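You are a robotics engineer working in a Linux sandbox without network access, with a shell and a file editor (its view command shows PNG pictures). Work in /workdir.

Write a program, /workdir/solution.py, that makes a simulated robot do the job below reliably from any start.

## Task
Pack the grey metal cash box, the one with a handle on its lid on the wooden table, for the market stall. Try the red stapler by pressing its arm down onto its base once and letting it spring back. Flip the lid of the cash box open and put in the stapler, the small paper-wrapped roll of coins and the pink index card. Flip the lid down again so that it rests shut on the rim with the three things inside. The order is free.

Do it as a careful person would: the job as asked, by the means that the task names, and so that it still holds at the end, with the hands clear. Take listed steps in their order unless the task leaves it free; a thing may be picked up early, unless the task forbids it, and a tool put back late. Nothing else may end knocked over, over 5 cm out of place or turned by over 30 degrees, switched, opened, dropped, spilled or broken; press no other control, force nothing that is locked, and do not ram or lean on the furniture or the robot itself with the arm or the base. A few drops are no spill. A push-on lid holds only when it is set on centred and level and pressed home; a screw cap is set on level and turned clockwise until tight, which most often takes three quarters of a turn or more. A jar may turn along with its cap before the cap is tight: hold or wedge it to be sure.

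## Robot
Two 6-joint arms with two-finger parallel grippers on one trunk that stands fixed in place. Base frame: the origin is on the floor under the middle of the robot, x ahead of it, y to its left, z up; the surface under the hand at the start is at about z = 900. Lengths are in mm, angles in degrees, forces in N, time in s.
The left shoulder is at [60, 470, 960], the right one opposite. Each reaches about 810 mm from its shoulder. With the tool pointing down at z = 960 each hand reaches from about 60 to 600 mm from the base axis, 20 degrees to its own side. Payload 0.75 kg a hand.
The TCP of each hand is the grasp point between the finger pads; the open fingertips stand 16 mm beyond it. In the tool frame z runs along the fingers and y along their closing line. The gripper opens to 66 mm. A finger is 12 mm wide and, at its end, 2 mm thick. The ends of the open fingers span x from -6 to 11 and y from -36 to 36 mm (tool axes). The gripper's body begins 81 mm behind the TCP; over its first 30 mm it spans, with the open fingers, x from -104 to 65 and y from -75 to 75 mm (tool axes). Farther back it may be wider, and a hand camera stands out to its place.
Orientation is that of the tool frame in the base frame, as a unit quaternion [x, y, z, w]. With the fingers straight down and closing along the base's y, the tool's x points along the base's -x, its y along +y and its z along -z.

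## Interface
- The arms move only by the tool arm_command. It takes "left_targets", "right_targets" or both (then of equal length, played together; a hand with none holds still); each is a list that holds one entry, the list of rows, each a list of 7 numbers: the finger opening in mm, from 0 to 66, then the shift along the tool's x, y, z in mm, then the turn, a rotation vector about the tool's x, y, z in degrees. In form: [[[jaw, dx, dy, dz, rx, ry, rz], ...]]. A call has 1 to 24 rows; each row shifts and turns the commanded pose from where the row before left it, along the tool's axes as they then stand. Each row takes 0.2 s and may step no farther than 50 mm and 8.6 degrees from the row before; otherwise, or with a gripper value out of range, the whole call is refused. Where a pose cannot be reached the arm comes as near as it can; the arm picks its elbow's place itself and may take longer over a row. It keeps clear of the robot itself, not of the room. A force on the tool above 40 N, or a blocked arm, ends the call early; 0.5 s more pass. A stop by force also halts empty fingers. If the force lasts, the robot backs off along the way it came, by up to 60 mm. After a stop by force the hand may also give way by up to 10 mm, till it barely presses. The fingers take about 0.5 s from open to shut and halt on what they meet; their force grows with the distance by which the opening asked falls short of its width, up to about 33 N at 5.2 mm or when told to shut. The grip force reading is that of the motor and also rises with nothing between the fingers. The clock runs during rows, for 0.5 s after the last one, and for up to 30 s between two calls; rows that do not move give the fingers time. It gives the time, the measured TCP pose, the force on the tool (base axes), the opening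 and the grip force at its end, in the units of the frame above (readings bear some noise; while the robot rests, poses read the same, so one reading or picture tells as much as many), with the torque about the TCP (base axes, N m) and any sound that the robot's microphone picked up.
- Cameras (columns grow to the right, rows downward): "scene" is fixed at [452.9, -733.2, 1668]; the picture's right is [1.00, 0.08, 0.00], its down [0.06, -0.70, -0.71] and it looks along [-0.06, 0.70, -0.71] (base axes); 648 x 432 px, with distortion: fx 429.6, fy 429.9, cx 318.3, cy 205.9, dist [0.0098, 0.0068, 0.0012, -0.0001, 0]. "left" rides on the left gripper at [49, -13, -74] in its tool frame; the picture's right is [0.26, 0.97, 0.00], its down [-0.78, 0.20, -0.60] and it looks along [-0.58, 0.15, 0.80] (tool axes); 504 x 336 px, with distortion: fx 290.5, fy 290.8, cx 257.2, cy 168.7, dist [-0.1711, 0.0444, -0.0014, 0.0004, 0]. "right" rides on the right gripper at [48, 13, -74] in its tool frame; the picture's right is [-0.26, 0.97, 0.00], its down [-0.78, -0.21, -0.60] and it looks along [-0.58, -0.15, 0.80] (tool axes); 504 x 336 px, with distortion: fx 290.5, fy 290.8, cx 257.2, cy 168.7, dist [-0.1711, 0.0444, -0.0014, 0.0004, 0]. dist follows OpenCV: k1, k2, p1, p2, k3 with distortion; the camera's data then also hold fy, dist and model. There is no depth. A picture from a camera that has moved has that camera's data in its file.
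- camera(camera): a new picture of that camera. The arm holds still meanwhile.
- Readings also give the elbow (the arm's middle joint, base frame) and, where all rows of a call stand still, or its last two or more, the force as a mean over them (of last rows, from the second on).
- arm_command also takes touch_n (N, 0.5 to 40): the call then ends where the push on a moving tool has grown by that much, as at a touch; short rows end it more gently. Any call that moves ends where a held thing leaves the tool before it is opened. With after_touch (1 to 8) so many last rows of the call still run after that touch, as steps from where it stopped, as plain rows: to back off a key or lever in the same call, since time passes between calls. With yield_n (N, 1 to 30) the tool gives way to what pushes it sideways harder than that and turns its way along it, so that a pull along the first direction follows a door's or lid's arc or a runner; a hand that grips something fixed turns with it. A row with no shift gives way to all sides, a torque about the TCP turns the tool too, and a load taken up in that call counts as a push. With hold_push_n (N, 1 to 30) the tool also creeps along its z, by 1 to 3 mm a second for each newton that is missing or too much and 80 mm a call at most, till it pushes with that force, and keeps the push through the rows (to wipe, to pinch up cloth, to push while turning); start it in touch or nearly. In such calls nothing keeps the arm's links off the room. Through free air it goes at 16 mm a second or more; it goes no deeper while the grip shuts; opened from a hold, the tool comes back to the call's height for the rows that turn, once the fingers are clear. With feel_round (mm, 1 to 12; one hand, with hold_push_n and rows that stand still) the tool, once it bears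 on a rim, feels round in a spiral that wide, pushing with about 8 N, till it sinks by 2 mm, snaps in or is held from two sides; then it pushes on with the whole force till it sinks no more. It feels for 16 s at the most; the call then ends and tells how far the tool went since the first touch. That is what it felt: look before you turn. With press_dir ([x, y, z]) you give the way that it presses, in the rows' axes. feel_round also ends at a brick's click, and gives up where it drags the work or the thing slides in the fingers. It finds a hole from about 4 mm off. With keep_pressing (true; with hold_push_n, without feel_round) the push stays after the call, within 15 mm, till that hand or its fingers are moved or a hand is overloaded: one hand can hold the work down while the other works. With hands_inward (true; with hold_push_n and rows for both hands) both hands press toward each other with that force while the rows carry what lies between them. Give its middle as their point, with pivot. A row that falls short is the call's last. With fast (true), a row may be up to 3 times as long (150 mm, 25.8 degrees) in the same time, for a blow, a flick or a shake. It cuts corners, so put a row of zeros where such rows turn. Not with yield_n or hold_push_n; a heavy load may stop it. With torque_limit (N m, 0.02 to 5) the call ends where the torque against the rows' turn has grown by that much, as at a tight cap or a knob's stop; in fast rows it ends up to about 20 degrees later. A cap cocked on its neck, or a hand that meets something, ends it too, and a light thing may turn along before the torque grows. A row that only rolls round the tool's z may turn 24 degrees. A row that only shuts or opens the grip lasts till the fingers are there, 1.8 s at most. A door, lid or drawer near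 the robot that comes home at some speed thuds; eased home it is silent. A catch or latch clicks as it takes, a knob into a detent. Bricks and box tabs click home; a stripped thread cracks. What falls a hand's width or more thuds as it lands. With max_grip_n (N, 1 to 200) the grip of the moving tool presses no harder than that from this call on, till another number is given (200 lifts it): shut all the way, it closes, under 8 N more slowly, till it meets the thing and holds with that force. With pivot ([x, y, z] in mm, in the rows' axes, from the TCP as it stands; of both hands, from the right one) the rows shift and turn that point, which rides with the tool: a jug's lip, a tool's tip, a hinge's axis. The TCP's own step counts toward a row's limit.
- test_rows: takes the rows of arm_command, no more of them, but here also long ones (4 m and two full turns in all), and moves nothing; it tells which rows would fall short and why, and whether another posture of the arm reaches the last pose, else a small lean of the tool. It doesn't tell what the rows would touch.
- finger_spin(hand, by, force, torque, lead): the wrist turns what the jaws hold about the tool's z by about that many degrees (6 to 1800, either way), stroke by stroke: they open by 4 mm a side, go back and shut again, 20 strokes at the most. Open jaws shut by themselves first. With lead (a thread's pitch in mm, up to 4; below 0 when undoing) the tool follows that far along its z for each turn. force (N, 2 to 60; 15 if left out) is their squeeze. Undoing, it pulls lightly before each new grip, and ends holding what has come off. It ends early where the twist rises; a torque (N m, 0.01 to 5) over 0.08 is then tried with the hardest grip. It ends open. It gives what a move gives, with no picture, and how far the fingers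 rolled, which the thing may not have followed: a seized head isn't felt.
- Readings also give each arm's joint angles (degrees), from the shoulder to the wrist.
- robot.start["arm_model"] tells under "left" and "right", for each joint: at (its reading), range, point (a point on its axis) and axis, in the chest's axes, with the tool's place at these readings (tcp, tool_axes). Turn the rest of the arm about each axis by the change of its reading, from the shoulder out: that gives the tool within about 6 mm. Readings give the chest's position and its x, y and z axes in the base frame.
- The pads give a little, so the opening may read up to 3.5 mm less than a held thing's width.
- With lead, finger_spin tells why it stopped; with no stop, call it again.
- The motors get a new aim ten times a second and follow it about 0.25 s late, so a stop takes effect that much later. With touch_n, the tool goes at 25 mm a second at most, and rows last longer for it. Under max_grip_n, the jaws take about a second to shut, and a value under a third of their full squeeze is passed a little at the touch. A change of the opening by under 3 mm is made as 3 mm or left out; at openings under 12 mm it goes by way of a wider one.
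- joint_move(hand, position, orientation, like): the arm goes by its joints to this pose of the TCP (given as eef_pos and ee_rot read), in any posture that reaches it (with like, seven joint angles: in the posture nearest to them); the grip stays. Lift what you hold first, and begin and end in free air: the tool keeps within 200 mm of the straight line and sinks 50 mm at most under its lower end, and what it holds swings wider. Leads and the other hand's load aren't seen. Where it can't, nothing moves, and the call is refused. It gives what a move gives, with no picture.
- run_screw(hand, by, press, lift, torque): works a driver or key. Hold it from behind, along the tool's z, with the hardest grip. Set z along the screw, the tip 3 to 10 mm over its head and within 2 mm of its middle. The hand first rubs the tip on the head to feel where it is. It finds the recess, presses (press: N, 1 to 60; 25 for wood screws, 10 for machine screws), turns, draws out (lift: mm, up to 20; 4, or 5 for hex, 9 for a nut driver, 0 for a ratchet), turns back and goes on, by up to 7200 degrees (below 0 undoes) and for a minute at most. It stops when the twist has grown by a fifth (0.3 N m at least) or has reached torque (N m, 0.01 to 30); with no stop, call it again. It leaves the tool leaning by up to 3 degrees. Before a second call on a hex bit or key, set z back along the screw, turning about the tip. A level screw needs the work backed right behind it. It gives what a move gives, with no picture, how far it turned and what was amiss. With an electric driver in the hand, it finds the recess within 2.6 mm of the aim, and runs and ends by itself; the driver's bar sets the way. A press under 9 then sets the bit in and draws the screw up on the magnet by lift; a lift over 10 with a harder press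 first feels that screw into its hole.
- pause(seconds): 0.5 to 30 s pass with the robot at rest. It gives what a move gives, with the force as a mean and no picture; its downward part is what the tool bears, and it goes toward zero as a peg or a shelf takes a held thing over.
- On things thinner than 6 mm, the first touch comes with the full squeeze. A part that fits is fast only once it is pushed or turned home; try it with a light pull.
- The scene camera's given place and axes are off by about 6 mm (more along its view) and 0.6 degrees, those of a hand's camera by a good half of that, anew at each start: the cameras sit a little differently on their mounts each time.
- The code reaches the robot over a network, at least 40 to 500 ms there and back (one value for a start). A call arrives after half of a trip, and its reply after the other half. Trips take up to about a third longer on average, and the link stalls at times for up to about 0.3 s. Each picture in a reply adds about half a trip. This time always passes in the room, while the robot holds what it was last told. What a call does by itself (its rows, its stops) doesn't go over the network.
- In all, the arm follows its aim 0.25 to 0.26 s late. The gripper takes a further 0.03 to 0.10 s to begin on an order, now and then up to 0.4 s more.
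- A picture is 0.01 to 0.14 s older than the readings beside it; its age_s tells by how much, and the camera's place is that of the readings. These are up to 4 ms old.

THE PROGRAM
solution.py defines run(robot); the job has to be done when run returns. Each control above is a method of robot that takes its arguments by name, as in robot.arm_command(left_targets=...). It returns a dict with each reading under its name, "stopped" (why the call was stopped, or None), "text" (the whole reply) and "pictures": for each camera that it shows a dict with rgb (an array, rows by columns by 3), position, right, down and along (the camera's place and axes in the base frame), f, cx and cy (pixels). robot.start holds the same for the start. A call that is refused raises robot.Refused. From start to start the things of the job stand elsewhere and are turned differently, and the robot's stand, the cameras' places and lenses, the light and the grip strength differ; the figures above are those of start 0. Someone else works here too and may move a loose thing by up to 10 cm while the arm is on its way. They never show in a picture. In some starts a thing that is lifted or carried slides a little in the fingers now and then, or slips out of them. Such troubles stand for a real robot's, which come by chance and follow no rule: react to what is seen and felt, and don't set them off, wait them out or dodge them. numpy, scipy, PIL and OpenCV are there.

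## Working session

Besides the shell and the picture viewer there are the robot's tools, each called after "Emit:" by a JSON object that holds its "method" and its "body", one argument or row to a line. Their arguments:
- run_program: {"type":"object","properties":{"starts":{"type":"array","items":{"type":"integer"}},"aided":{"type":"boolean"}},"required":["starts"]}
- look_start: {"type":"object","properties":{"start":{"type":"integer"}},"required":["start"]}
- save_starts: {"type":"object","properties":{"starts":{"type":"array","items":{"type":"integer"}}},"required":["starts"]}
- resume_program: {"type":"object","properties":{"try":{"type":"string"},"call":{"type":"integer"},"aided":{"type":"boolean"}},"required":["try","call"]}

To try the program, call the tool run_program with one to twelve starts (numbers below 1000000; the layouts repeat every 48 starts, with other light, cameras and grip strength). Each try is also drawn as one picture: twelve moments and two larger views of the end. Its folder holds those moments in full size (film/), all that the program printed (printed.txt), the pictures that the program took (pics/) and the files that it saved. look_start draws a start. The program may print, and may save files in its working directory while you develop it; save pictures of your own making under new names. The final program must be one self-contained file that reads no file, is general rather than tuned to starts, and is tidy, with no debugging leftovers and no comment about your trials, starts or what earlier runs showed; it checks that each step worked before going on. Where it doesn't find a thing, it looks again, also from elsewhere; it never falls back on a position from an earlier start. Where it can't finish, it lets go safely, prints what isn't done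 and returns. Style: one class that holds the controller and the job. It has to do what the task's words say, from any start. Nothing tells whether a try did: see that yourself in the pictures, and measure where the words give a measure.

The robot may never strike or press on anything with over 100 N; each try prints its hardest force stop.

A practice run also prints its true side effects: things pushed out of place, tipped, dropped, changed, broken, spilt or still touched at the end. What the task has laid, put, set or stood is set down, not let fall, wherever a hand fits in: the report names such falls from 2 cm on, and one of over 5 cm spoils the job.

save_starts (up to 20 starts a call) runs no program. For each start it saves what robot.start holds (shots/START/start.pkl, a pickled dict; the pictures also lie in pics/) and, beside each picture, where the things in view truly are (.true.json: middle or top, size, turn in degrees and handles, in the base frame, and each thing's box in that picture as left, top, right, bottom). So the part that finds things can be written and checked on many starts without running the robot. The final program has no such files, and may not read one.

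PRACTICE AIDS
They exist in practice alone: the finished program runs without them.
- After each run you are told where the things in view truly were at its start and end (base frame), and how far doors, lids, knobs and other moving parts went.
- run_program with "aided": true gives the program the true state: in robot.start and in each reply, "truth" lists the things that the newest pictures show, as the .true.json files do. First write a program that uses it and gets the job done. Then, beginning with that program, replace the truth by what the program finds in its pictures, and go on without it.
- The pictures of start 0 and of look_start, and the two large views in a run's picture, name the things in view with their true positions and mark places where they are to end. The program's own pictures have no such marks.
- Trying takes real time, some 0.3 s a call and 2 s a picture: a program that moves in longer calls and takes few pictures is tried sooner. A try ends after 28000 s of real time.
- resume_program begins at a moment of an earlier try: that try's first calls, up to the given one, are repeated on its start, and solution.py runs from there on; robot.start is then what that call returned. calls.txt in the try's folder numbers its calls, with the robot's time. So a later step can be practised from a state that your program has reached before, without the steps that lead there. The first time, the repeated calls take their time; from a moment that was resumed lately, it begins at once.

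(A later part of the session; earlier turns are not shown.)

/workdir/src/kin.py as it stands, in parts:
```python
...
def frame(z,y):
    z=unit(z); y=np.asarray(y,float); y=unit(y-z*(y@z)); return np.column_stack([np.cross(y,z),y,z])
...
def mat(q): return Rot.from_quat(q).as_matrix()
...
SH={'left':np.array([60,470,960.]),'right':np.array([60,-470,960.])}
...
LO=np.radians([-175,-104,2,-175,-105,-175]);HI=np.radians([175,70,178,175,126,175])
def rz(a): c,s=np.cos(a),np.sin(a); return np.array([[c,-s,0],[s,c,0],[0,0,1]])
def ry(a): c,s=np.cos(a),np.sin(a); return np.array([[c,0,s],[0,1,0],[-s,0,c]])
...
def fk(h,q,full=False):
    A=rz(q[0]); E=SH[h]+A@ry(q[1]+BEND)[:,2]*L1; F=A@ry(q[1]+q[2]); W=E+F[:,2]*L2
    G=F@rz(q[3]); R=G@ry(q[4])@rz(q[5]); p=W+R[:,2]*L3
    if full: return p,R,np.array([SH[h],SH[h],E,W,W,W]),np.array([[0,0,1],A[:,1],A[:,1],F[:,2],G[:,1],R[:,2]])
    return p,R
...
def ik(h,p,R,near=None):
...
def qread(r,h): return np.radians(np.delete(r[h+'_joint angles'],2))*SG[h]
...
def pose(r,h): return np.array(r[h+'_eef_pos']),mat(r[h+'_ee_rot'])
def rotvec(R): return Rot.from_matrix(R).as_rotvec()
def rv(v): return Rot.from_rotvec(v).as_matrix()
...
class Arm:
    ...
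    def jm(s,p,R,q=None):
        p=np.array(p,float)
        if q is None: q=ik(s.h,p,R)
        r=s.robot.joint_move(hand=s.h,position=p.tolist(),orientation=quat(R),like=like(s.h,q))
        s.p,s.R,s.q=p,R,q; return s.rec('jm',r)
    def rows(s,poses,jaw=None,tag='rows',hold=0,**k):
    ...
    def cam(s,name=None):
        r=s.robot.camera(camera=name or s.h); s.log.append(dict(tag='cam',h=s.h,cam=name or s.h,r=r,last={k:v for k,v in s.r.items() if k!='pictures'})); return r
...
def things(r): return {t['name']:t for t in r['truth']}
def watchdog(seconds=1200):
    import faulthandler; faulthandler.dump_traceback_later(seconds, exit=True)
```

```bash
cd /workdir && cat tools/efit.py tools/gfit.py tools/gfit2.py tools/mm.py tools/plot.py tools/crop.py; cat exp/e4.py exp/e3.py; cat shots/3/pics/000_scene.true.json | head -c 5000
```

```text
from camlib import *
from scipy.optimize import least_squares
from scipy.ndimage import map_coordinates
import copy
def pics(run): return [(e['cam'],Cam(e['r']['pictures'][e['cam']]),e) for e in pickle.load(open(f'/workdir/runs/{run}/log.pkl','rb')) if e['tag']=='cam']
def ring(a,f,b,r,z,n=3):
    P=[]
    for cx,cy,t0 in ((a-r,f-r,0),(-a+r,f-r,90),(-a+r,-b+r,180),(a-r,-b+r,270)):
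        for t in np.radians(t0+np.linspace(0,90,n)): P.append([cx+r*np.cos(t),cy+r*np.sin(t),z])
    return np.array(P)
SHAPE=dict(a=125,f=82,b=82,r=8,seam=53.6,wall=77,dome=86,inset=14,hz=96,hl=44)
def boxv(S):
    return np.vstack([ring(S['a'],S['f'],S['b'],S['r'],1),ring(S['a'],S['f'],S['b'],S['r'],S['wall']),ring(S['a']-S['inset'],S['f']-S['inset'],S['b']-S['inset'],S['r'],S['dome'])]+[ring(S['a'],S['f'],S['b'],S['r'],S['seam'])])
def boxpose(T):
    c=np.array(T['cash box']['centre'],float); c[2]=900; l=T['cash box lid']; d=np.array(l['handles'][0])-l['pivot']
    y1=np.degrees(np.arctan2(d[1],d[0]))-90; y2=T['cash box']['yaw']+180; y2=y1+(y2-y1+180)%360-180
    return c,rz(np.radians((y1+y2)/2))
def moved(c,x,piv):
    d=copy.copy(c); Q=rv(np.radians(x[:3])); d.R=Q@c.R; d.p=piv+Q@(c.p-piv)+x[3:6]; return d
def hull_edges(c,V):
    Q=(V-c.p)@c.R
    if Q[:,2].min()<5: 
        d=(V-c.p); ax=unit(V.mean(0)-c.p); Q=d@frame(ax,c.R[:,1])
    if Q[:,2].min()<1: return []
    i=cv2.convexHull((Q[:,:2]/Q[:,2:]*1000).astype(np.float32),returnPoints=False)[:,0]
    return list(zip(i,np.roll(i,-1)))
def fingermask(c):
    g=cv2.GaussianBlur(c.rgb.max(-1),(0,0),1.5); m=(g<62).astype(np.uint8); return cv2.dilate(m,np.ones((5,5),np.uint8))>0
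def search(c,P,D,rad,kind,mask):
    uv=c.proj(P); t=c.proj(P+D*.5)-uv; t/=np.linalg.norm(t,axis=1,keepdims=True)+1e-9; n=np.c_[t[:,1],-t[:,0]]
    o=np.arange(-rad-3,rad+4); S=(uv[:,None]+n[:,None]*o[None,:,None]).astype(np.float32)
    lab=c.lab; pr=sum(cv2.remap(lab,(S[...,0]+k*t[:,None,0]).astype(np.float32),(S[...,1]+k*t[:,None,1]).astype(np.float32),cv2.INTER_LINEAR) for k in (-2,0,2))/3
    bad=cv2.remap(mask.astype(np.uint8),S[...,0],S[...,1],cv2.INTER_NEAREST,borderValue=1)>0
    if kind=='seam': g=np.zeros(pr.shape[:2]); g[:,3:-3]=(np.minimum(pr[:,:-6,0],pr[:,6:,0])-pr[:,3:-3,0])/2
    else:
        d=np.zeros_like(pr); d[:,1:-1]=(pr[:,2:]-pr[:,:-2])/2
        g=np.linalg.norm(d*[.25,1.5,1.5],axis=-1)*2
    g[:,:3]=0;g[:,-3:]=0; g[cv2.dilate(bad.astype(np.uint8),np.ones((1,5),np.uint8))>0]=0
    return uv,n,o,g
def samples(c,V,edges,sp=6):
    out=[]
    for i,j in edges:
        L=np.linalg.norm(V[i]-V[j])
        if L<20: continue
        for t in np.arange(sp/2+2,L-2,sp)/L: out.append((i,j,t))
    return out
def P3(V,s):
    s=np.array(s); i,j,t=s[:,0].astype(int),s[:,1].astype(int),s[:,2:]; D=V[j]-V[i]; return V[i]+D*t,D/np.linalg.norm(D,axis=1,keepdims=True)
def parts(T,S):
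    c,R=boxpose(T); out=[boxv(S)@R.T+c]
    t=T['index card']; out.append(np.array([[63.5,38,1],[-63.5,38,1],[-63.5,-38,1],[63.5,-38,1]])@rz(np.radians(t['yaw'])).T+[*t['centre'][:2],900])
    return out
def occl(c,P,T):
    o,R=boxpose(T); a=(c.p-o)@R; b=(P-o)@R; lo=np.array([-128,-85,0]);hi=np.array([128,85,88]); d=b-a
    t0=(lo-a)/d;t1=(hi-a)/d; return (np.minimum(t0,t1).max(1)<np.minimum(np.maximum(t0,t1).min(1),1))
def measure(c,T,S,rad,mask):
    M=[]
    for k,V in enumerate(parts(T,S)):
        sets=[('edge',hull_edges(c,V))]
        if k==0:
            E=[(36+i,36+(i+1)%12) for i in range(12)]; sets.append(('seam',[(i,j) for i,j in E if unit(np.cross(V[j]-V[i],[0,0,1]))@unit(c.p-V[i])>.3]))
        for kind,E in sets:
            s=samples(c,V,E)
            if not s: continue
            P,D=P3(V,s); uv,n,o,g=search(c,P,D,rad,kind,mask)
            if k: g[occl(c,P,T)]=0
            M.append((k,np.array(s),uv,n,o,g))
    return M
def best(M,rad):
    out=[]
    for k,s,uv,n,o,g in M:
        w=np.minimum(g,12)*np.exp(-.5*(o/(rad*.8))**2)+g*.01; i=w.argmax(1); r=np.arange(len(i)); ok=g[r,i]>3; i=np.clip(i,1,len(o)-2)
        for _ in range(3):
            i=np.clip(i+(g[r,i+1]>g[r,i])-(g[r,i-1]>g[r,i])*1,1,len(o)-2)
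        a,b,cc=g[r,i-1],g[r,i],g[r,i+1]; sub=np.clip(.5*(a-cc)/(a-2*b+cc-1e-6),-.5,.5)
        if ok.any(): out.append((k,s[ok],(uv+n*(o[i]+sub)[:,None])[ok],n[ok]))
    return out
def resid(c,T,S,B):
    V=parts(T,S); return np.concatenate([((c.proj(P3(V[k],s)[0])-uv)*n).sum(1) for k,s,uv,n in B]+[[]])
def prep(c): c.lab=cv2.GaussianBlur(cv2.cvtColor(c.rgb.astype(np.float32)/255,cv2.COLOR_RGB2Lab),(0,0),.8)*[2.55,1,1]; c.lab=c.lab.astype(np.float32)
def fit(c0,T,S,piv,hand=True,starts=None):
    prep(c0); mask=fingermask(c0) if hand else np.zeros(c0.rgb.shape[:2],bool); res=[]
    sig=np.array([4,4,4,10,10,10] if hand else [.6,.6,.6,6,6,6])
    for x in starts if starts is not None else [np.zeros(6)]:
        for rad in (24,16,10,6,4,3) if hand else (8,5,3,3):
            B=best(measure(moved(c0,x,piv),T,S,rad,mask),rad)
            x=least_squares(lambda x:np.r_[resid(moved(c0,x,piv),T,S,B),x/sig*max(rad/4,1)],x,loss='cauchy',f_scale=max(rad/5,.7),max_nfev=8).x
        r=resid(moved(c0,x,piv),T,S,B); res.append(((abs(r)<1).sum(),x,B,len(r)))
    return max(res,key=lambda t:t[0])
def draw(c,T,S,im,col):
    for V in parts(T,S):
        for i,j in hull_edges(c,V):
            cv2.polylines(im,[np.round(c.proj(np.linspace(V[i],V[j],12))*16).clip(-3e4,3e4).astype(np.int32)],False,col,1,cv2.LINE_AA,4)
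    o,R=boxpose(T); cv2.polylines(im,[np.round(c.proj(np.linspace([-S['hl'],0,S['hz']],[S['hl'],0,S['hz']],5)@R.T+o)*16).clip(-3e4,3e4).astype(np.int32)],False,col,1,cv2.LINE_AA,4)
if __name__=='__main__':
    from mm import mm
    ims=[];out=[];T=truth(3); rng=np.random.default_rng(0)
    for h,c,e in pics('006_start3'):
        p,R=pose(e['last'],h)
        n,x,B,N=fit(c,T,SHAPE,p,starts=[np.zeros(6)]+[np.r_[rng.normal(0,2.5,3),rng.normal(0,5,3)] for _ in range(3)])
        print(h,n,N,'tool rot',x[:3]@R,'base',x[:3],x[3:],np.degrees(qread(e['last'],h)).round())
        im=c.rgb[...,::-1].copy(); draw(c,T,SHAPE,im,(0,0,255)); draw(moved(c,x,p),T,SHAPE,im,(0,255,0)); ims.append(im); out.append((h,c,e,x,B,n,N))
    mm(ims[:8]+ims[-8:],cols=4,scale=.75); pickle.dump(out,open('/workdir/view/fits3.pkl','wb'))
from efit import *
from mm import mm
def grav(h,q):
    p,R,P,A=fk(h,q,True); E,W=P[2],P[3]; S=P[0]
    masses=[(0.8,(S+E)/2,1),(0.8,(E+W)/2,2),(0.25,W,3),(0.8,W+R[:,2]*85,5)]
    return np.array([sum(m*9.81e-3*np.cross(c-P[j],[0,0,-1])@A[j] for m,c,k in masses if j<=k) for j in range(6)])
def corrected(h,c,e,x):
    q=e['q']; g=e['g']
    dq=np.radians(x[:6]+x[12:18]*g+x[18:24]*np.tanh(g/.1)+x[24:30]*e['dir'])
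    p0,R0=e['fk']; p,R=fk(h,q+dq)
    d=copy.copy(c); d.R=R@R0.T@c.R@rv(np.radians(x[6:9])); d.p=p+R@(R0.T@(c.p-p0)+x[9:12]); return d
if __name__=='__main__':
  F=pickle.load(open('/workdir/view/fits3.pkl','rb')); T=truth(3); S=dict(SHAPE); keys=['a','f','b','seam','wall','dome','inset']
  log=pickle.load(open('/workdir/runs/006_start3/log.pkl','rb'))
  dirs={};prev={};dr={}
  for e in log:
      h=e['h']
      if e['tag']!='cam':
          q=qread(e['r'],h); d=q-prev.get(h,q-0); dr[h]=np.where(abs(d)>.005,np.sign(d),dr.get(h,np.zeros(6))); prev[h]=q; dirs[h,e['r']['time']]=dr[h]
  for h,c,e,*_ in F:
      e['q']=ik(h,*pose(e['last'],h),qread(e['last'],h)); e['g']=grav(h,e['q']); e['fk']=fk(h,e['q']); e['dir']=dirs[h,e['last']['time']]; c.mask=fingermask(c)
  sig=np.r_[[2]*6,[.4]*3,[3]*3,[1e-3,.2,.3,2,2,1e-3],[1e-3,1e-3,1e-3,.5,.5,1e-3],[.3]*6]
  X={'left':np.zeros(30),'right':np.zeros(30)}
  for h in X:
      good=[f for f in F if f[0]==h and np.linalg.norm(f[3][3:])<15]
      def f(x):
          r=[x/sig]
          for _,c,e,y,*_ in good:
              a=corrected(h,c,e,x);b=moved(c,y,e['fk'][0]); r+=[np.degrees(rotvec(a.R.T@b.R)),(a.p-b.p)/5]
          return np.concatenate(r)
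      X[h]=least_squares(f,X[h],loss='cauchy').x
  for rad in (8,5,3):
      Bs=[best(measure(corrected(h,c,e,X[h]),T,S,rad,c.mask),rad) for h,c,e,*_ in F]
      def unpack(v): return {'left':v[:30],'right':v[30:60]},dict(S,**dict(zip(keys,v[60:])))
      def f(v):
          XX,SS=unpack(v); V=parts(T,SS); r=[v[:30]/sig,v[30:60]/sig,(v[60:]-[SHAPE[k] for k in keys])/3]
          for (h,c,e,*_),B in zip(F,Bs):
              d=corrected(h,c,e,XX[h]); r+=[((d.proj(P3(V[k],s)[0])-uv)*n).sum(1) for k,s,uv,n in B]
          return np.concatenate(r)
      o=least_squares(f,np.r_[X['left'],X['right'],[S[k] for k in keys]],loss='cauchy',f_scale=rad/4,max_nfev=10,x_scale='jac'); X,S=unpack(o.x)
      print(rad,'median res',np.median(abs(o.fun)),np.percentile(abs(o.fun),[75,90]),{k:round(float(v),1) for k,v in S.items()})
  np.set_printoptions(precision=2)
  for h in X: print(h); print(X[h].reshape(5,6))
  ims=[]
  for h,c,e,*_ in F:
      d=corrected(h,c,e,X[h]); im=c.rgb[...,::-1].copy(); draw(d,T,S,im,(0,255,0)); ims.append(im)
  mm(ims[:6]+ims[-6:],cols=4,scale=.75); pickle.dump((X,S),open('/workdir/view/g3.pkl','wb'))
import efit
from gfit import *
S0=dict(a=125,f=82,b=84,i0=8,seam=50,wall=73,i1=3,z2=78,i2=8,dome=81,i3=18,hz=88,hl=45,hl0=55,hw=4,bx=0,by=0,ba=0,cx=0,cy=0,ca=0,sx=0,sy=0,sa=0,kx=0,ky=0,ka=0,kr=12.5,kl=35,bl=75,bw=19,bh=8,
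  **{f'{n}{i}':v for i,st in enumerate([(-70,15,26,36),(-40,18,30,45),(0,19,35,53),(40,19,40,57),(68,16,44,55)]) for n,v in zip(('X','W','B','T'),st)})
def rg(S,i,z,r=8): return ring(S['a']-i,S['f']-i,S['b']-i,r,z)
def place(V,t,x,y,a,flip=0): return V@rz(np.radians(t['yaw']+a+flip)).T+[t['centre'][0]+x,t['centre'][1]+y,900]
def cap(S):
    P=[]
    for i in range(5):
        x,w,b,t=[S[n+str(i)] for n in 'XWBT']
        for s in (1,-1): P+=[(x,s*w,b),(x,s*w,t-6),(x,s*(w-3),t-2),(x,s*(w-9),t)]
    return np.array(P)
def parts(T,S):
    bp=lambda V:place(V,T['cash box'],S['bx'],S['by'],S['ba'],180)
    out=[bp(np.vstack([rg(S,S['i0'],.5),rg(S,S['i1'],S['wall']),rg(S,S['i2'],S['z2']),rg(S,0,S['seam']),rg(S,S['i3'],S['dome'])]))]
    out.append(place(np.array([[63.5,38,1],[-63.5,38,1],[-63.5,-38,1],[63.5,-38,1]]),T['index card'],S['cx'],S['cy'],S['ca']))
    out.append(bp(np.array([(s*l,t*S['hw'],z) for s in(1,-1) for t in(1,-1) for l,z in((S['hl'],S['hz']),(S['hl'],S['hz']-3))])))
    sp=lambda V:place(V,T['stapler'],S['sx'],S['sy'],S['sa'],180)
    out.append(sp(cap(S))); out.append(sp(np.vstack([ring(S['bl'],S['bw'],S['bw'],10,z) for z in(1,S['bh'])])))
    out.append(place(np.array([(s*S['kl'],S['kr']*np.cos(t),S['kr']*(1+np.sin(t))) for s in(1,-1) for t in np.arange(24)*np.pi/12]),T['coin roll'],S['kx'],S['ky'],S['ka']))
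    return out
def samples(c,V,edges,sp=5):
    out=[]
    for i,j in edges:
        L=np.linalg.norm(V[i]-V[j]); n=max(int(L/sp),1)
        if L>1: out+=[(i,j,t) for t in (np.arange(n)+.5)/n]
    return out
def measure(c,T,S,rad,mask):
    M=[];PV=parts(T,S)
    for k,V in enumerate(PV):
        sets=[('edge',hull_edges(c,V))]
        if k==0:
            E=[(36+i,36+(i+1)%12) for i in range(12)]; sets.append(('seam',[(i,j) for i,j in E if unit(np.cross(V[j]-V[i],[0,0,1]))@unit(c.p-V[i])>.3]))
        for kind,E in sets:
            s=samples(c,V,E)
            if not s: continue
            P,D=P3(V,s); uv,n,o,g=search(c,P,D,rad,kind,mask)
            if k not in(0,2): g[occl(c,P,T)]=0
            if k==4:
                H=cv2.convexHull(c.proj(PV[3]).astype(np.float32)); g[[cv2.pointPolygonTest(H,tuple(u),True)>-3 for u in uv]]=0
            M.append((k,np.array(s),uv,n,o,g))
    return M
def draw(c,T,S,im,col):
    for V in parts(T,S):
        for i,j in hull_edges(c,V): cv2.polylines(im,[np.round(c.proj(np.linspace(V[i],V[j],12))*16).clip(-3e4,3e4).astype(np.int32)],False,col,1,cv2.LINE_AA,4)
if __name__=='__main__':
  T=truth(3); S=dict(S0); keys=[k for k in S if k not in('hl0','X1','X2','X3')]; X,_=pickle.load(open('/workdir/view/g3.pkl','rb'))
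  F=[p for p in pics('006_start3')]+[p for p in pics('008_start3') if p[0]=='right'][1:]
  for h,c,e in F:
      e['q']=ik(h,*pose(e['last'],h),qread(e['last'],h)); e['g']=grav(h,e['q']); e['fk']=fk(h,e['q']); e['dir']=np.zeros(6); prep(c)
      m=(cv2.GaussianBlur(c.rgb.max(-1),(0,0),1.5)<62).astype(np.uint8); n,lb=cv2.connectedComponents(cv2.erode(m,np.ones((9,9),np.uint8))); c.mask=cv2.dilate(np.isin(lb,[l for l in set(lb[-1])|set(lb[:,0])|set(lb[:,-1]) if l]).astype(np.uint8),np.ones((17,17),np.uint8))>0
  sig=np.r_[[2]*6,[.4]*3,[3]*3,[1e-3,.2,.3,2,2,1e-3],[1e-3,1e-3,1e-3,.5,.5,1e-3],[1e-3]*6]
  ks=np.array([.3 if k in('bx','by','ba','cx','cy','ca','sx','sy','sa','kx','ky','ka') else 3 for k in keys])
  for rad in (9,7,5,4,3,3):
      Bs=[best(measure(corrected(h,c,e,X[h]),T,S,rad,c.mask),rad) for h,c,e in F]
      def unpack(v): return {'left':v[:30],'right':v[30:60]},dict(S,**dict(zip(keys,v[60:])))
      def f(v):
          XX,SS=unpack(v); V=parts(T,SS); r=[v[:30]/sig,v[30:60]/sig,(v[60:]-[S0[k] for k in keys])/ks]
          for (h,c,e),B in zip(F,Bs):
              d=corrected(h,c,e,XX[h]); r+=[((d.proj(P3(V[k],s)[0])-uv)*n).sum(1)*.5 for k,s,uv,n in B]
          return np.concatenate(r)
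      v=np.r_[X['left'],X['right'],[S[k] for k in keys]]; r0=f(v); J=np.column_stack([(f(v+1e-3*u)-r0)/1e-3 for u in np.eye(len(v))]); d=np.zeros(len(v))
      for _ in range(12):
          r=r0+J@d; w=1/(1+(r/(rad/10))**2); w[:len(v)]=1; d=-np.linalg.solve(J.T@(J*w[:,None]),J.T@(w*r0))
      X,S=unpack(v+d); print(rad,np.percentile(abs(r)*2,[50,75,90]))
  print({k:round(float(v),1) for k,v in S.items()})
  np.set_printoptions(precision=2)
  for h in X: print(h); print(X[h].reshape(5,6)[:4])
  ims=[]
  for h,c,e in F:
      d=corrected(h,c,e,X[h]); im=c.rgb[...,::-1].copy(); draw(d,T,S,im,(0,255,0)); ims.append(im)
  mm([ims[i] for i in (3,46,50,-6,-4,-1)],cols=3,scale=1); pickle.dump((X,S),open('/workdir/view/g3b.pkl','wb'))
import sys,cv2,numpy as np,os
def mm(files,out='/workdir/view/v.png',cols=3,scale=1.0):
    ims=[]
    for f in files:
        im=cv2.imread(f) if isinstance(f,str) else f
        im=cv2.resize(im,(int(648*scale),int(432*scale)),interpolation=cv2.INTER_CUBIC)
        if isinstance(f,str): cv2.putText(im,os.path.basename(f)[:-4],(3,14),0,0.5,(0,255,255),1)
        ims.append(im)
    while len(ims)%cols: ims.append(np.zeros_like(ims[0]))
    cv2.imwrite(out,np.vstack([np.hstack(ims[i:i+cols]) for i in range(0,len(ims),cols)]))
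if __name__=='__main__':
    mm(sys.argv[3:],cols=int(sys.argv[1]),scale=float(sys.argv[2]))
import numpy as np,cv2
def panel(series,title='',w=480,h=360,lines=False):
    im=np.full((h,w,3),255,np.uint8)
    X=np.concatenate([np.ravel(s[0]) for s in series]);Y=np.concatenate([np.ravel(s[1]) for s in series])
    x0,x1,y0,y1=X.min(),X.max()+1e-9,Y.min(),Y.max()+1e-9
    f=lambda x,y:(int(45+(x-x0)/(x1-x0)*(w-55)),int(h-25-(y-y0)/(y1-y0)*(h-50)))
    for t in np.linspace(0,1,5):
        y=y0+t*(y1-y0);cv2.line(im,f(x0,y),f(x1,y),(220,220,220));cv2.putText(im,'%.3g'%y,(0,f(x0,y)[1]),0,.38,(0,0,0))
        x=x0+t*(x1-x0);cv2.line(im,f(x,y0),f(x,y1),(220,220,220));cv2.putText(im,'%.3g'%x,(f(x,y0)[0]-15,h-8),0,.38,(0,0,0))
    C=[(200,0,0),(0,0,220),(0,150,0),(200,0,200),(0,160,200),(100,100,100)]
    for s,c in zip(series,C*5):
        P=[f(x,y) for x,y in zip(s[0],s[1])]
        for p in P: cv2.circle(im,p,2,c,-1)
        if lines: cv2.polylines(im,[np.array(P)],False,c)
    cv2.putText(im,title,(50,15),0,.5,(0,0,0)); return im
def save(ps,cols=3,out='/workdir/view/v.png'):
    while len(ps)%cols: ps.append(np.full_like(ps[0],255))
    cv2.imwrite(out,np.vstack([np.hstack(ps[i:i+cols]) for i in range(0,len(ps),cols)]))
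import cv2,numpy as np,sys,json
from truth import *
def crop(s,name,pad=15,size=480):
    t=[t for t in json.load(open(f'/workdir/shots/{s}/pics/000_scene.true.json'))['things'] if t['name']==name][0]
    im=cv2.imread(f'/workdir/shots/{s}/pics/000_scene.png')
    l,tp,r,b=t['box']; cx,cy=(l+r)/2,(tp+b)/2; h=max(r-l,b-tp)/2+pad
    k=size/(2*h)
    M=np.array([[k,0,size/2-k*cx],[0,k,size/2-k*cy]])
    return cv2.warpAffine(im,M,(size,size),flags=cv2.INTER_CUBIC)
ims=[crop(s,'cash box lid',size=600) for s in (10,7,13)]
ims2=[crop(s,'stapler arm',size=600) for s in (7,13,12)]
cv2.imwrite('/workdir/view/c.png',np.vstack([np.hstack(ims),np.hstack(ims2)]))
def run(robot):
    watchdog(900)
    log=[]
    try:
        A=Servo(robot,'right',log,CAL3['right']); B=Servo(robot,'left',log,CAL3['left'])
        B.swing(*camview('left',[330,130,1170],[0,-1,0])); B.say()
        for roll,jaw in ((0,66),(90,66),(-90,66),(-90,0),(150,66)):
            A.swing([330,-130,1085],mat([0,1,0,0])@rz(np.radians(roll)),jaw=jaw,hold=2); A.say('pose'); B.cam()
            if jaw==0: A.cam()
        B.swing([300,400,1160],mat([0,1,0,0]))
        A.swing(*camview('right',[310,-100,1120],[1,.15,-.3])); A.say()
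        A.swing(*camview('right',[330,-80,1005],[1,0,-.2])); A.say(); A.cam()
        A.swing(*camview('right',[330,-160,1100],[1,.3,-.2])); A.say()
        A.swing(*camview('right',[478,-335,1040],[.2,1,-.3])); A.say(); A.cam()
        A.swing(*camview('right',[478,-335,1010],[.2,1,-.2])); A.say(); A.cam()
        A.swing(*camview('right',[478,-335,1140],[.2,1,-.3])); A.say()
        R=frame([.1,.55,-.85],[-1,0,0]); g=np.array([562,-100,980.])
        A.swing(g-R[:,2]*80,R,jaw=30); A.say(); A.settle(); A.cam()
        A.to(g-R[:,2]*35); A.say(); A.settle(); A.cam()
        A.to(g-R[:,2]*35-[0,0,30],step=3,touch_n=4); A.say('touch'); print(A.r['text'][:300])
        A.rows([],hold=3); A.say('zero'); A.cam(); A.state('cash box lid','cash box')
        A.rows([(A.p+[0,0,10],A.R)]); A.say('up10')
        A.rows([(A.p+[0,0,10],A.R)]); A.say('up10')
        A.rows([(A.p+[0,0,10],A.R)]); A.say('up10')
        A.rows([(A.p+[0,0,10],A.R)]); A.say('up10')
    finally:
        pickle.dump(log,open('log.pkl','wb'))
def camview(h,pos,along,up=(0,0,1),flip=False):
    s=1 if h=='right' else -1
    C=np.column_stack([[-.26*s,.97,0],[-.78,-.21*s,-.6],[-.58,-.15*s,.8]]);U,_,V=np.linalg.svd(C);C=U@V
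    W=frame(along,np.array(up)*(-1 if flip else 1)); R=W@C.T
    return np.array(pos)-R@[48,13*s,-74],R
def run(robot):
    watchdog(600)
    log=[]; T=things(robot.start); c=np.array(T['cash box']['centre'],float)
    A=Arm(robot,'right',log); B=Arm(robot,'left',log)
    A.jm([300,-470,1160],mat([0,1,0,0])); B.jm([300,470,1160],mat([0,1,0,0]))
    def go(X,p,R):
        q=ik(X.h,p,R)
        if q is None or (q<LO).any() or (q>HI).any(): print('no',p,q); return False
        try:
            X.joint(q); X.show()
        except robot.Refused as e: print(e); return False
        return True
    side=abs(abs(T['cash box']['yaw'])-90)>45
    x=c[0]-(125 if side else 84)
    go(A,*camview('right',[x-190,c[1]-30,1120],[1,.15,-.3]))
    for y,z in ((0,995),(-84,995),(60,1000)):
        if go(A,*camview('right',[x-170,c[1]+y,z],[1,-y/300,-.2])): A.cam()
    go(A,*camview('right',[x-190,c[1]-30,1120],[1,.15,-.3]))
    if not side:
        go(A,np.array([300,-400,1160.]),mat([0,1,0,0]))
        s=np.array(T['stapler']['centre'],float)
        go(B,*camview('left',[s[0]-150,s[1]+20,1100],[1,0,-.3]))
        if go(B,*camview('left',[s[0]-135,s[1],978],[1,0,-.25])): B.cam()
        go(B,*camview('left',[s[0]-150,s[1]+20,1100],[1,0,-.3]))
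        if go(B,*camview('left',[s[0]-10,s[1],1130],[0,0,-1],up=(-1,0,0))): B.cam()
    else:
        go(B,*camview('left',[330,250,1240],[0,-1,0])); 
        for roll,jaw in ((0,66),(90,66),(-90,66),(90,0),(165,66)):
            A.jaw=jaw
            if go(A,np.array([330,-20,1160.]),mat([0,1,0,0])@rz(np.radians(roll))): A.line(A.p,hold=3); B.cam()
    pickle.dump(log,open('log.pkl','wb'))
{"time_s": 0.0, "things": [{"name": "stapler arm", "centre": [422.0, 94.0, 941.0], "handles": [[381.0, 96.0, 956.0]], "moves": "turns", "axis": [-0.04, -1.0, 0.0], "pivot": [480.0, 91.0, 924.0], "now": -0.0, "shut_open": [0.0, 9.0], "box": [228, 269, 291, 323]}, {"name": "cash box lid", "centre": [558.0, -80.0, 976.0], "handles": [[473.0, -80.0, 960.0]], "moves": "turns", "axis": [0.0, 1.0, 0.0], "pivot": [646.0, -80.0, 954.0], "now": -0.0, "shut_open": [0.0, 105.0], "box": [205, 158, 355, 256]}, {"name": "stapler", "centre": [421.0, 94.0, 916.0], "size": [150.0, 38.0, 32.0], "yaw": -3.0, "tilt": 0, "foot_top_z": [900.0, 932.0], "box": [229, 284, 296, 340]}, {"name": "cash box", "centre": [560.0, -80.0, 926.0], "size": [250.0, 168.0, 53.0], "yaw": -90.0, "tilt": 0, "foot_top_z": [900.0, 953.0], "box": [205, 200, 355, 275]}, {"name": "coin roll", "centre": [449.0, -129.0, 912.0], "size": [70.0, 27.0, 25.0], "yaw": -90.0, "tilt": 0, "foot_top_z": [900.0, 925.0], "box": [322, 225, 357, 253]}, {"name": "index card", "centre": [460.0, 256.0, 901.0], "size": [127.0, 76.0, 2.0], "yaw": 44.0, "tilt": 0, "foot_top_z": [900.0, 902.0], "box": [119, 332, 210, 372]}, {"name": "rubber stamp", "centre": [400.0, -330.0, 939.0], "size": [62.0, 32.0, 78.0], "yaw": 90.0, "tilt": 0, "foot_top_z": [900.0, 978.0], "handles": [[400.0, -330.0, 961.0]], "box": [409, 179, 439, 219]}, {"name": "postal scale tare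 button", "centre": [384.0, -615.0, 919.0], "handles": [[384.0, -615.0, 921.0]], "moves": "slides", "axis": [0.0, 0.0, -1.0], "now": -0.0, "shut_open": [0.0, 2.0], "box": [501, 152, 509, 157]}, {"name": "postal scale", "centre": [470.0, -560.0, 909.0], "size": [170.0, 220.0, 18.0], "yaw": -90.0, "tilt": 0, "foot_top_z": [900.0, 918.0], "box": [404, 123, 517, 183]}, {"name": "microwave door", "centre": [56.0, -658.0, 1001.0], "handles": [[-104.0, -606.0, 1001.0]], "moves": "turns", "axis": [0.0, 0.0, -1.0], "pivot": [243.0, -644.0, 995.0], "now": 0.0, "shut_open": [0.0, 100.0], "box": [562, 79, 657, 236]}, {"name": "outgoing parcel", "centre": [500.0, -800.0, 934.0], "size": [158.0, 148.0, 68.0], "yaw": 90.0, "tilt": 0, "foot_top_z": [900.0, 968.0], "box": [461, 77, 548, 138]}]}
```

View /workdir/start0/pics/000_scene.png

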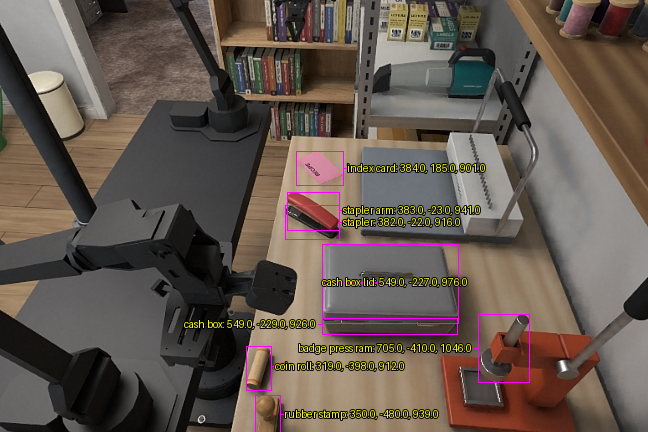

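```bash
cd /workdir && cat > src/arm3.py <<'EOF'
CAL3={'left':(np.radians([-1.35,0.92,-1.56,4.18,0.17,0.05]),np.radians([0,0,.26,0,-.77,0])),'right':(np.radians([0.56,0.38,-0.56,-1.93,-0.16,2.86]),np.radians([0,0,.17,0,0,0]))}
def grav(h,q):
    p,R,P,A=fk(h,q,True); E,W=P[2],P[3]; S=P[0]
    masses=[(0.8,(S+E)/2,1),(0.8,(E+W)/2,2),(0.25,W,3),(0.8,W+R[:,2]*85,5)]
    return np.array([sum(m*9.81e-3*np.cross(c-P[j],[0,0,-1])@A[j] for m,c,k in masses if j<=k) for j in range(6)])
class Servo(Arm):
    def __init__(s,robot,h,log,cal):
        Arm.__init__(s,robot,h,log); s.cal=cal; s.jm([300,SH[h][1],1160],mat([0,1,0,0])); s.dir=np.ones(6); s.bias=np.zeros((2,6)); s.goal=s.now()
    def off(s,q): return s.cal[0]+s.cal[1]*grav(s.h,q)
    def enc(s): return ik(s.h,*pose(s.r,s.h),qread(s.r,s.h))
    def now(s): q=s.enc(); return q+s.off(q)
    def true(s): return fk(s.h,s.now())
    def lag(s,q,d):
        g=grav(s.h,q); w=np.array([.15,.1+.1*abs(g[1]),.1+.07*abs(g[2]),.2,.25,.2]); m=np.array([0,.14*g[1],.1*g[2],0,0,0])
        return np.radians(m-w*d)+np.where(d>0,s.bias[0],s.bias[1])
    def send(s,C,**k):
        poses=[]; last=(s.p,s.R)
        for c in C:
            p,R=fk(s.h,c); w=rotvec(last[1].T@R); n=int(max(np.linalg.norm(p-last[0])/48,np.degrees(np.linalg.norm(w))/8.3))+1
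            poses+=[(last[0]+(p-last[0])*t,last[1]@rv(w*t)) for t in np.arange(1,n+1)/n]; last=(p,R)
        s.c=C[-1]; return s.rows(poses,**k)
    def joints(s,Q,learn=True,**k):
        start=s.now(); C=[]; ref=s.goal.copy() if not learn else start.copy()
        for q in Q:
            mv=abs(q-ref)>np.radians([.12,.15,.2,.35,.35,.6]); s.dir=np.where(mv,np.sign(q-ref),s.dir); ref=np.where(mv|((q-ref)*s.dir>0),q,ref)
            C.append(q-s.off(q)-s.lag(q,s.dir))
        r=s.send(C,**k); s.goal=Q[-1]; s.log[-1].update(goal=Q[-1],dir=s.dir.copy(),qc=C[-1],start=start,now=s.now())
        if learn and not r['stopped']:
            e=np.clip(s.now()-Q[-1],-.015,.015); e=np.where(e*s.dir<0,.8*e,.4*e)
            s.bias[0]+=e*(s.dir>0); s.bias[1]+=e*(s.dir<0)
        return r
    def path(s,poses,**k):
        Q=[];q=s.goal
        for p,R in poses:
            q=ik(s.h,np.array(p,float),R,q)
            if q is None or (q<LO).any() or (q>HI).any(): raise RuntimeError('unreachable %s %s'%(p,q))
            Q.append(q)
        return s.joints(Q,**k)
    def ts(s,n): 
        t=np.arange(1,n+1)/n; return np.r_[t[:-1],1-.5/n,1-.2/n,1] if n>1 else np.array([.6,1])
    def to(s,p,R=None,step=20,ang=5,**k):
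        p0,R0=fk(s.h,s.goal); R=R0 if R is None else R; p=np.array(p,float); w=rotvec(R0.T@R)
        n=int(max(np.linalg.norm(p-p0)/step,np.degrees(np.linalg.norm(w))/ang))+1
        return s.path([(p0+(p-p0)*t,R0@rv(w*t)) for t in s.ts(n)],**k)
    def by(s,d,**k): return s.to(fk(s.h,s.goal)[0]+d,**k)
    def swing(s,p,R,**k):
        q=ik(s.h,np.array(p,float),R); q0=s.goal
        if q is None or (q<LO).any() or (q>HI).any(): raise RuntimeError('unreachable %s %s'%(p,q))
        for n in range(1,99):
            P=[fk(s.h,q0+(q-q0)*t) for t in np.arange(n+1)/n]
            if all(np.linalg.norm(a[0]-b[0])<35 and np.degrees(np.linalg.norm(rotvec(a[1].T@b[1])))<7 for a,b in zip(P,P[1:])): break
        return s.joints([q0+(q-q0)*t for t in s.ts(n)],**k)
    def settle(s,tol=1.5,n=3):
        for _ in range(n):
            if np.linalg.norm(s.true()[0]-fk(s.h,s.goal)[0])<tol: break
            s.joints([s.goal,s.goal])
    def grip(s,w,**k): return s.rows([],jaw=w,hold=2,**k)
    def say(s,tag='',*names):
        r,h=s.r,s.h; p,R=s.true(); P,RR=fk(h,s.goal); T=things(r) if 'truth' in r else {}
        print(tag,'t',r['time'],'p',p,'e',p-P,'F',np.round(r[h+'_ft_force']).astype(int),'w',r[h+'_grip_width'],r[h+'_grasp_force'],(r['stopped'] or '')[:80],*[ (k,r[k]) for k in r if not k.startswith(('left_','right_','chest','right j','left j')) and k not in('time','stopped','text','truth','pictures')],*s.brief(T,names))
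    def brief(s,T,names): return [(n[-5:],T[n]['now']) if 'now' in T[n] else (n[:5],*T[n]['centre'],T[n]['yaw'],T[n]['tilt']) for n in names if n in T]
    def state(s,*names):
        T=things(s.cam('scene')); print('   ',*s.brief(T,names)); return T
def camview(h,pos,along,up=(0,0,1),flip=False):
    s=1 if h=='right' else -1
    C=np.column_stack([[-.26*s,.97,0],[-.78,-.21*s,-.6],[-.58,-.15*s,.8]]);U,_,V=np.linalg.svd(C);C=U@V
    W=frame(along,np.array(up)*(-1 if flip else 1)); R=W@C.T
    return np.array(pos)-R@[48,13*s,-74],R
def aim(az,tilt,roll=0): return rz(np.radians(az))@ry(np.pi-np.radians(tilt))@rz(np.radians(roll))
EOF
cat > exp/e5.py <<'EOF'
def run(robot):
    watchdog(1500)
    log=[]
    try:
        A=Servo(robot,'right',log,CAL3['right']); B=Servo(robot,'left',log,CAL3['left'])
        # hysteresis
        B.swing([380,150,1050],aim(-45,15)); B.say('free'); c0=B.c.copy(); e0=B.enc()
        for k in [1,2,3,4,5,4,3,2,1,0,-1,-2,-3,-4,-5,-4,-3,-2,-1,0]:
            B.send([c0+np.radians([.2,.6,.4,.25,.25,.25])*k]); print(k,np.round(np.degrees(B.enc()-e0)*100).astype(int))
        # stapler
        T=B.state('stapler','stapler arm'); h=np.array(T['stapler arm']['handles'][0],float)+[-5,0,0]
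        R=frame(aim(-45,5)[:,2],[0,1,0])
        B.swing(h+[0,0,60],R,jaw=12); B.say('above'); B.settle(); B.say(); B.cam()
        B.by([0,0,-36]); B.settle(); B.say('near','stapler arm')
        for i in range(11):
            B.by([0,0,-5],learn=False); B.say('press','stapler arm')
            if B.r['stopped']: break
        B.state('stapler','stapler arm'); B.to(h+[0,0,70],learn=False); B.say('up','stapler arm')
        # card drag
        c=np.array(T['index card']['centre'],float); R=frame([0,0,-1],rz(np.radians(44))[:,0])
        B.swing(c+[0,0,120],R,jaw=60); B.to(c+[0,0,25]); B.settle(); B.say('card'); B.cam()
        for i in range(5):
            B.by([0,0,-4],learn=False); B.say('down')
        z=fk('left',B.goal)[0][2]
        B.to([420,240,z],frame([0,0,-1],rz(np.radians(22))[:,0]),learn=False,step=10); B.say('drag','index card')
        B.to([372,220,z],frame([0,0,-1],[1,0,0]),learn=False,step=10); B.say('drag','index card'); B.state('index card')
        B.by([0,0,120],learn=False); B.say('up','index card'); B.swing([300,470,1160],mat([0,1,0,0]),jaw=66)
        # lid by handle
        R=frame([0,.5,-.866],[-1,0,0]); g=np.array([560,-100,982.+18.5])
        A.swing(g+[0,0,70],R,jaw=30); A.to(g+[0,0,10]); A.settle(); A.say('over handle')
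        A.to(g-[0,0,2],learn=False,step=5); A.say('on lid'); A.cam(); A.grip(0); A.say('pinch','cash box lid','cash box'); A.cam()
        piv=np.array([646,0,954.]); p0=A.true()[0]; R0=R
        for a in (4,8,12,16,20):
            Q=ry(np.radians(a)); A.to(piv+Q@(p0-piv),Q@R0,learn=False); A.say('lift%d'%a,'cash box lid','cash box')
        A.state('cash box lid','cash box'); A.grip(30); A.say('let go','cash box lid'); A.state('cash box lid','cash box')
        A.by([-20,-60,100]); A.say()
    finally:
        pickle.dump(log,open('log.pkl','wb'))
EOF
cat src/kin.py src/arm3.py exp/e5.py > solution.py && python3 -c "
exec(open('solution.py').read())
for a in (0,10,20):
    piv=np.array([646,0,954.]);Q=ry(np.radians(a));q=ik('right',piv+Q@(np.array([560,-100,1000.])-piv),Q@frame([0,.5,-.866],[-1,0,0]));print(None if q is None else np.degrees(q))
print(np.degrees(ik('left',np.array([376,96,930.]),frame(aim(-45,5)[:,2],[0,1,0]))))
for y in (44,0): print(np.degrees(ik('left',np.array([460,256,915.]),frame([0,0,-1],rz(np.radians(y))[:,0]))))
"
```

```text
None
None
None
[-50.   25.3  79.6   0.5  70.2 -50. ]
[-28.1  22.6  86.7   0.   70.7  17.9]
[-28.1  22.6  86.7   0.   70.7  61.9]
```

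```bash
cd /workdir && python3 -c "
exec(open('solution.py').read())
for z in ([0,.707,-.707],[.15,.7,-.7],[.25,.7,-.67]):
  for a in (0,10,20):
    piv=np.array([646,0,954.]);Q=ry(np.radians(a));q=ik('right',piv+Q@(np.array([555,-110,999.])-piv),Q@frame(z,[-1,0,0]));print(z,a,None if q is None else np.degrees(q))
"
```

```text
[0, 0.707, -0.707] 0 [ 23.8  40.8  50.7  42.8  72.3 -73.7]
[0, 0.707, -0.707] 10 [ 22.5  55.5  20.6  44.5  90.9 -57.3]
[0, 0.707, -0.707] 20 None
[0.15, 0.7, -0.7] 0 [ 25.4  33.9  63.2  41.6  58.8 -75.6]
[0.15, 0.7, -0.7] 10 [ 23.8  42.2  45.   40.8  74.3 -63.3]
[0.15, 0.7, -0.7] 20 None
[0.25, 0.7, -0.67] 0 [ 26.3  30.   70.9  42.9  49.3 -77.5]
[0.25, 0.7, -0.67] 10 [ 24.7  36.5  55.5  40.2  64.2 -65.2]
[0.25, 0.7, -0.67] 20 [ 23.2  49.   29.8  40.3  82.2 -51.1]
```

```bash
cd /workdir && sed -i 's/R=frame(\[0,.5,-.866\],\[-1,0,0\]); g=np.array(\[560,-100,982.+18.5\])/R=frame([.25,.7,-.67],[-1,0,0]); g=np.array([555,-110,982.+18.5])/; s/A.swing(g+\[0,0,70\],R,jaw=30)/A.swing(g+[0,0,70],R,jaw=24)/' exp/e5.py && cat src/kin.py src/arm3.py exp/e5.py > solution.py && grep -n "R=frame(\[.25" solution.py
```

```text
183:        R=frame([.25,.7,-.67],[-1,0,0]); g=np.array([555,-110,982.+18.5])
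```

Emit:
{"method": "run_program", "body": {
  "starts": [3],
  "aided": true
}}

```text
start 3: the program ran to its end; ended at 104 s after 74 calls; force stops 2, the hardest at 40 N; side effects: none; picture: runs/009_start3/film.png
truly, at the start (base frame, mm): stapler arm middle [422.0, 94.0, 941.0], turned to -0.0 degrees (shut 0.0, open 9.0); cash box lid middle [558.0, -80.0, 976.0], turned to -0.0 degrees (shut 0.0, open 105.0); stapler middle [421.0, 94.0, 916.0], turned -3.0 degrees; cash box middle [560.0, -80.0, 926.0], turned -90.0 degrees; coin roll middle [449.0, -129.0, 912.0], turned -90.0 degrees; index card middle [460.0, 256.0, 901.0], turned 44.0 degrees; rubber stamp middle [400.0, -330.0, 939.0], turned 90.0 degrees; postal scale tare button middle [384.0, -615.0, 919.0], slid to -0.0 (shut 0.0, open 2.0); postal scale middle [470.0, -560.0, 909.0], turned -90.0 degrees; microwave door middle [56.0, -658.0, 1001.0], turned to 0.0 degrees (shut 0.0, open 100.0); outgoing parcel middle [500.0, -800.0, 934.0], turned 90.0 degrees
truly, at the end (base frame, mm): stapler arm middle [423.0, 93.0, 941.0], turned to -0.0 degrees (shut 0.0, open 9.0); cash box lid middle [568.0, -82.0, 976.0], turned to -0.0 degrees (shut 0.0, open 105.0); stapler middle [422.0, 93.0, 916.0], turned -2.0 degrees; cash box middle [571.0, -82.0, 927.0], turned -91.0 degrees; coin roll middle [449.0, -129.0, 912.0], turned -90.0 degrees; index card middle [381.0, 237.0, 901.0], turned 28.0 degrees; badge press ram middle [755.0, -260.0, 1046.0], slid to -0.0 (shut 0.0, open 75.0); rubber stamp middle [400.0, -330.0, 939.0], turned 90.0 degrees; badge press middle [800.0, -260.0, 995.0], turned -90.0 degrees; badge press hand lever middle [841.0, -290.0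, 1213.0], turned to -0.0 degrees (shut 0.0, open 85.0)
truly, parts that move: stapler arm turns from 0 (shut) to 9 (open) degrees: -0 at the start, -0 to 9 on the way, -0 at the end; cash box lid turns from 0 (shut) to 105 (open) degrees: -0 at the start, -0 to 0.1 on the way, -0 at the end; postal scale tare button slides from 0 (shut) to 2 (open) mm: -0 at the start, -0 to -0 on the way, -0 at the end; microwave door turns from 0 (shut) to 100 (open) degrees: 0 at the start, 0 to 0 on the way, 0 at the end; binding punch punch lever turns from 0 (shut) to 70 (open) degrees: -0 at the start, -0 to -0 on the way, -0 at the end; badge press ram slides from 0 (shut) to 75 (open) mm: -0 at the start, -0 to -0 on the way, -0 at the end; badge press hand lever turns from 0 (shut) to 85 (open) degrees: -0 at the start, -0 to -0 on the way, -0 at the end
('index', 383.0, 237.0, 901.0, 28.0, 0)
up t 73.2 p [ 371.5  218.1 1026.9] e [-0.5 -1.9  0.9] F [ 1  0 -9] w 60.1 0.1  ('index', 381.0, 237.0, 901.0, 28.0, 0)
over handle t 87.7 p [ 555.9 -109.6 1012.4] e [0.9 0.4 1.9] F [ 6  4 -6] w 23.6 0.1 
on lid t 89.6 p [ 556.4 -111.2  998.2] e [ 1.4 -1.2 -0.3] F [5 3 8] w 23.6 0.1 
pinch t 91.6 p [ 556.3 -111.1  998. ] e [ 1.3 -1.1 -0.5] F [-2  0  5] w 9.0 27.3  ('x lid', -0.0) ('cash ', 560.0, -80.0, 927.0, -90.0, 0)
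lift4 t 93.3 p [ 557.5 -110.8  998.9] e [-2.2  0.3 -5.2] F [-26 -10  -7] w 8.7 27.1  ('x lid', -0.0) ('cash ', 560.0, -80.0, 927.0, -90.0, 0)
lift8 t 94.6 p [ 560.2 -110.3  999.2] e [ -3.1   0.8 -10.9] F [-28 -11 -10] w 8.7 26.7  ('x lid', 0.0) ('cash ', 562.0, -80.0, 927.0, -90.0, 0)
lift12 t 95.9 p [ 564.6 -110.5 1000.9] e [ -2.9   0.6 -14.8] F [-32 -11 -14] w 8.1 27.2  ('x lid', 0.1) ('cash ', 565.0, -80.0, 927.0, -91.0, 0)
STOP rows stopped in row 2 (right hand): the force on the tool passed its limit at 40 N (the readings are from after the stop); the commanded pose is now the measured one
lift16 t 97.6 p [ 571.1 -113.1 1001.2] e [ -0.8  -2.  -19.8] F [-3  0 -3] w 7.8 27.9 stopped in row 2 (right hand): the force on the tool passed its limit at 40 N (t ('stops so far', '1, the hardest at 40 N') ('stopped in row 2 (right hand)', 'the force on the tool passed its limit at 40 N (the readings are from after the stop); the commanded pose is now the measured one') ('x lid', -0.0) ('cash ', 570.0, -82.0, 927.0, -91.0, 0)
STOP rows stopped in row 2 (right hand): the force on the tool passed its limit at 40 N (the readings are from after the stop); the commanded pose is now the measured one
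lift20 t 99.3 p [ 572.6 -112.8 1001.4] e [ -4.2  -1.7 -24.6] F [-9 -4 -3] w 7.8 26.9 stopped in row 2 (right hand): the force on the tool passed its limit at 40 N (t ('stops so far', '2, the hardest at 40 N') ('stopped in row 2 (right hand)', 'the force on the tool passed its limit at 40 N (the readings are from after the stop); the commanded pose is now the measured one') ('x lid', -0.0) ('cash ', 571.0, -82.0, 927.0, -91.0, 0)
    ('x lid', -0.0) ('cash ', 571.0, -82.0, 927.0, -91.0, 0)
let go t 101.3 p [ 572.3 -113.2 1001.2] e [ -4.5  -2.1 -24.8] F [-24 -10  -9] w 29.8 0.0  ('stops so far', '2, the hardest at 40 N') ('x lid', -0.0)
    ('x lid', -0.0) ('cash ', 571.0, -82.0, 927.0, -91.0, 0)
 t 104.3 p [ 552.8 -166.3 1110.8] e [ -4.    4.9 -15.2] F [-18  -6  -7] w 29.8 0.1  ('stops so far', '2, the hardest at 40 N')
```

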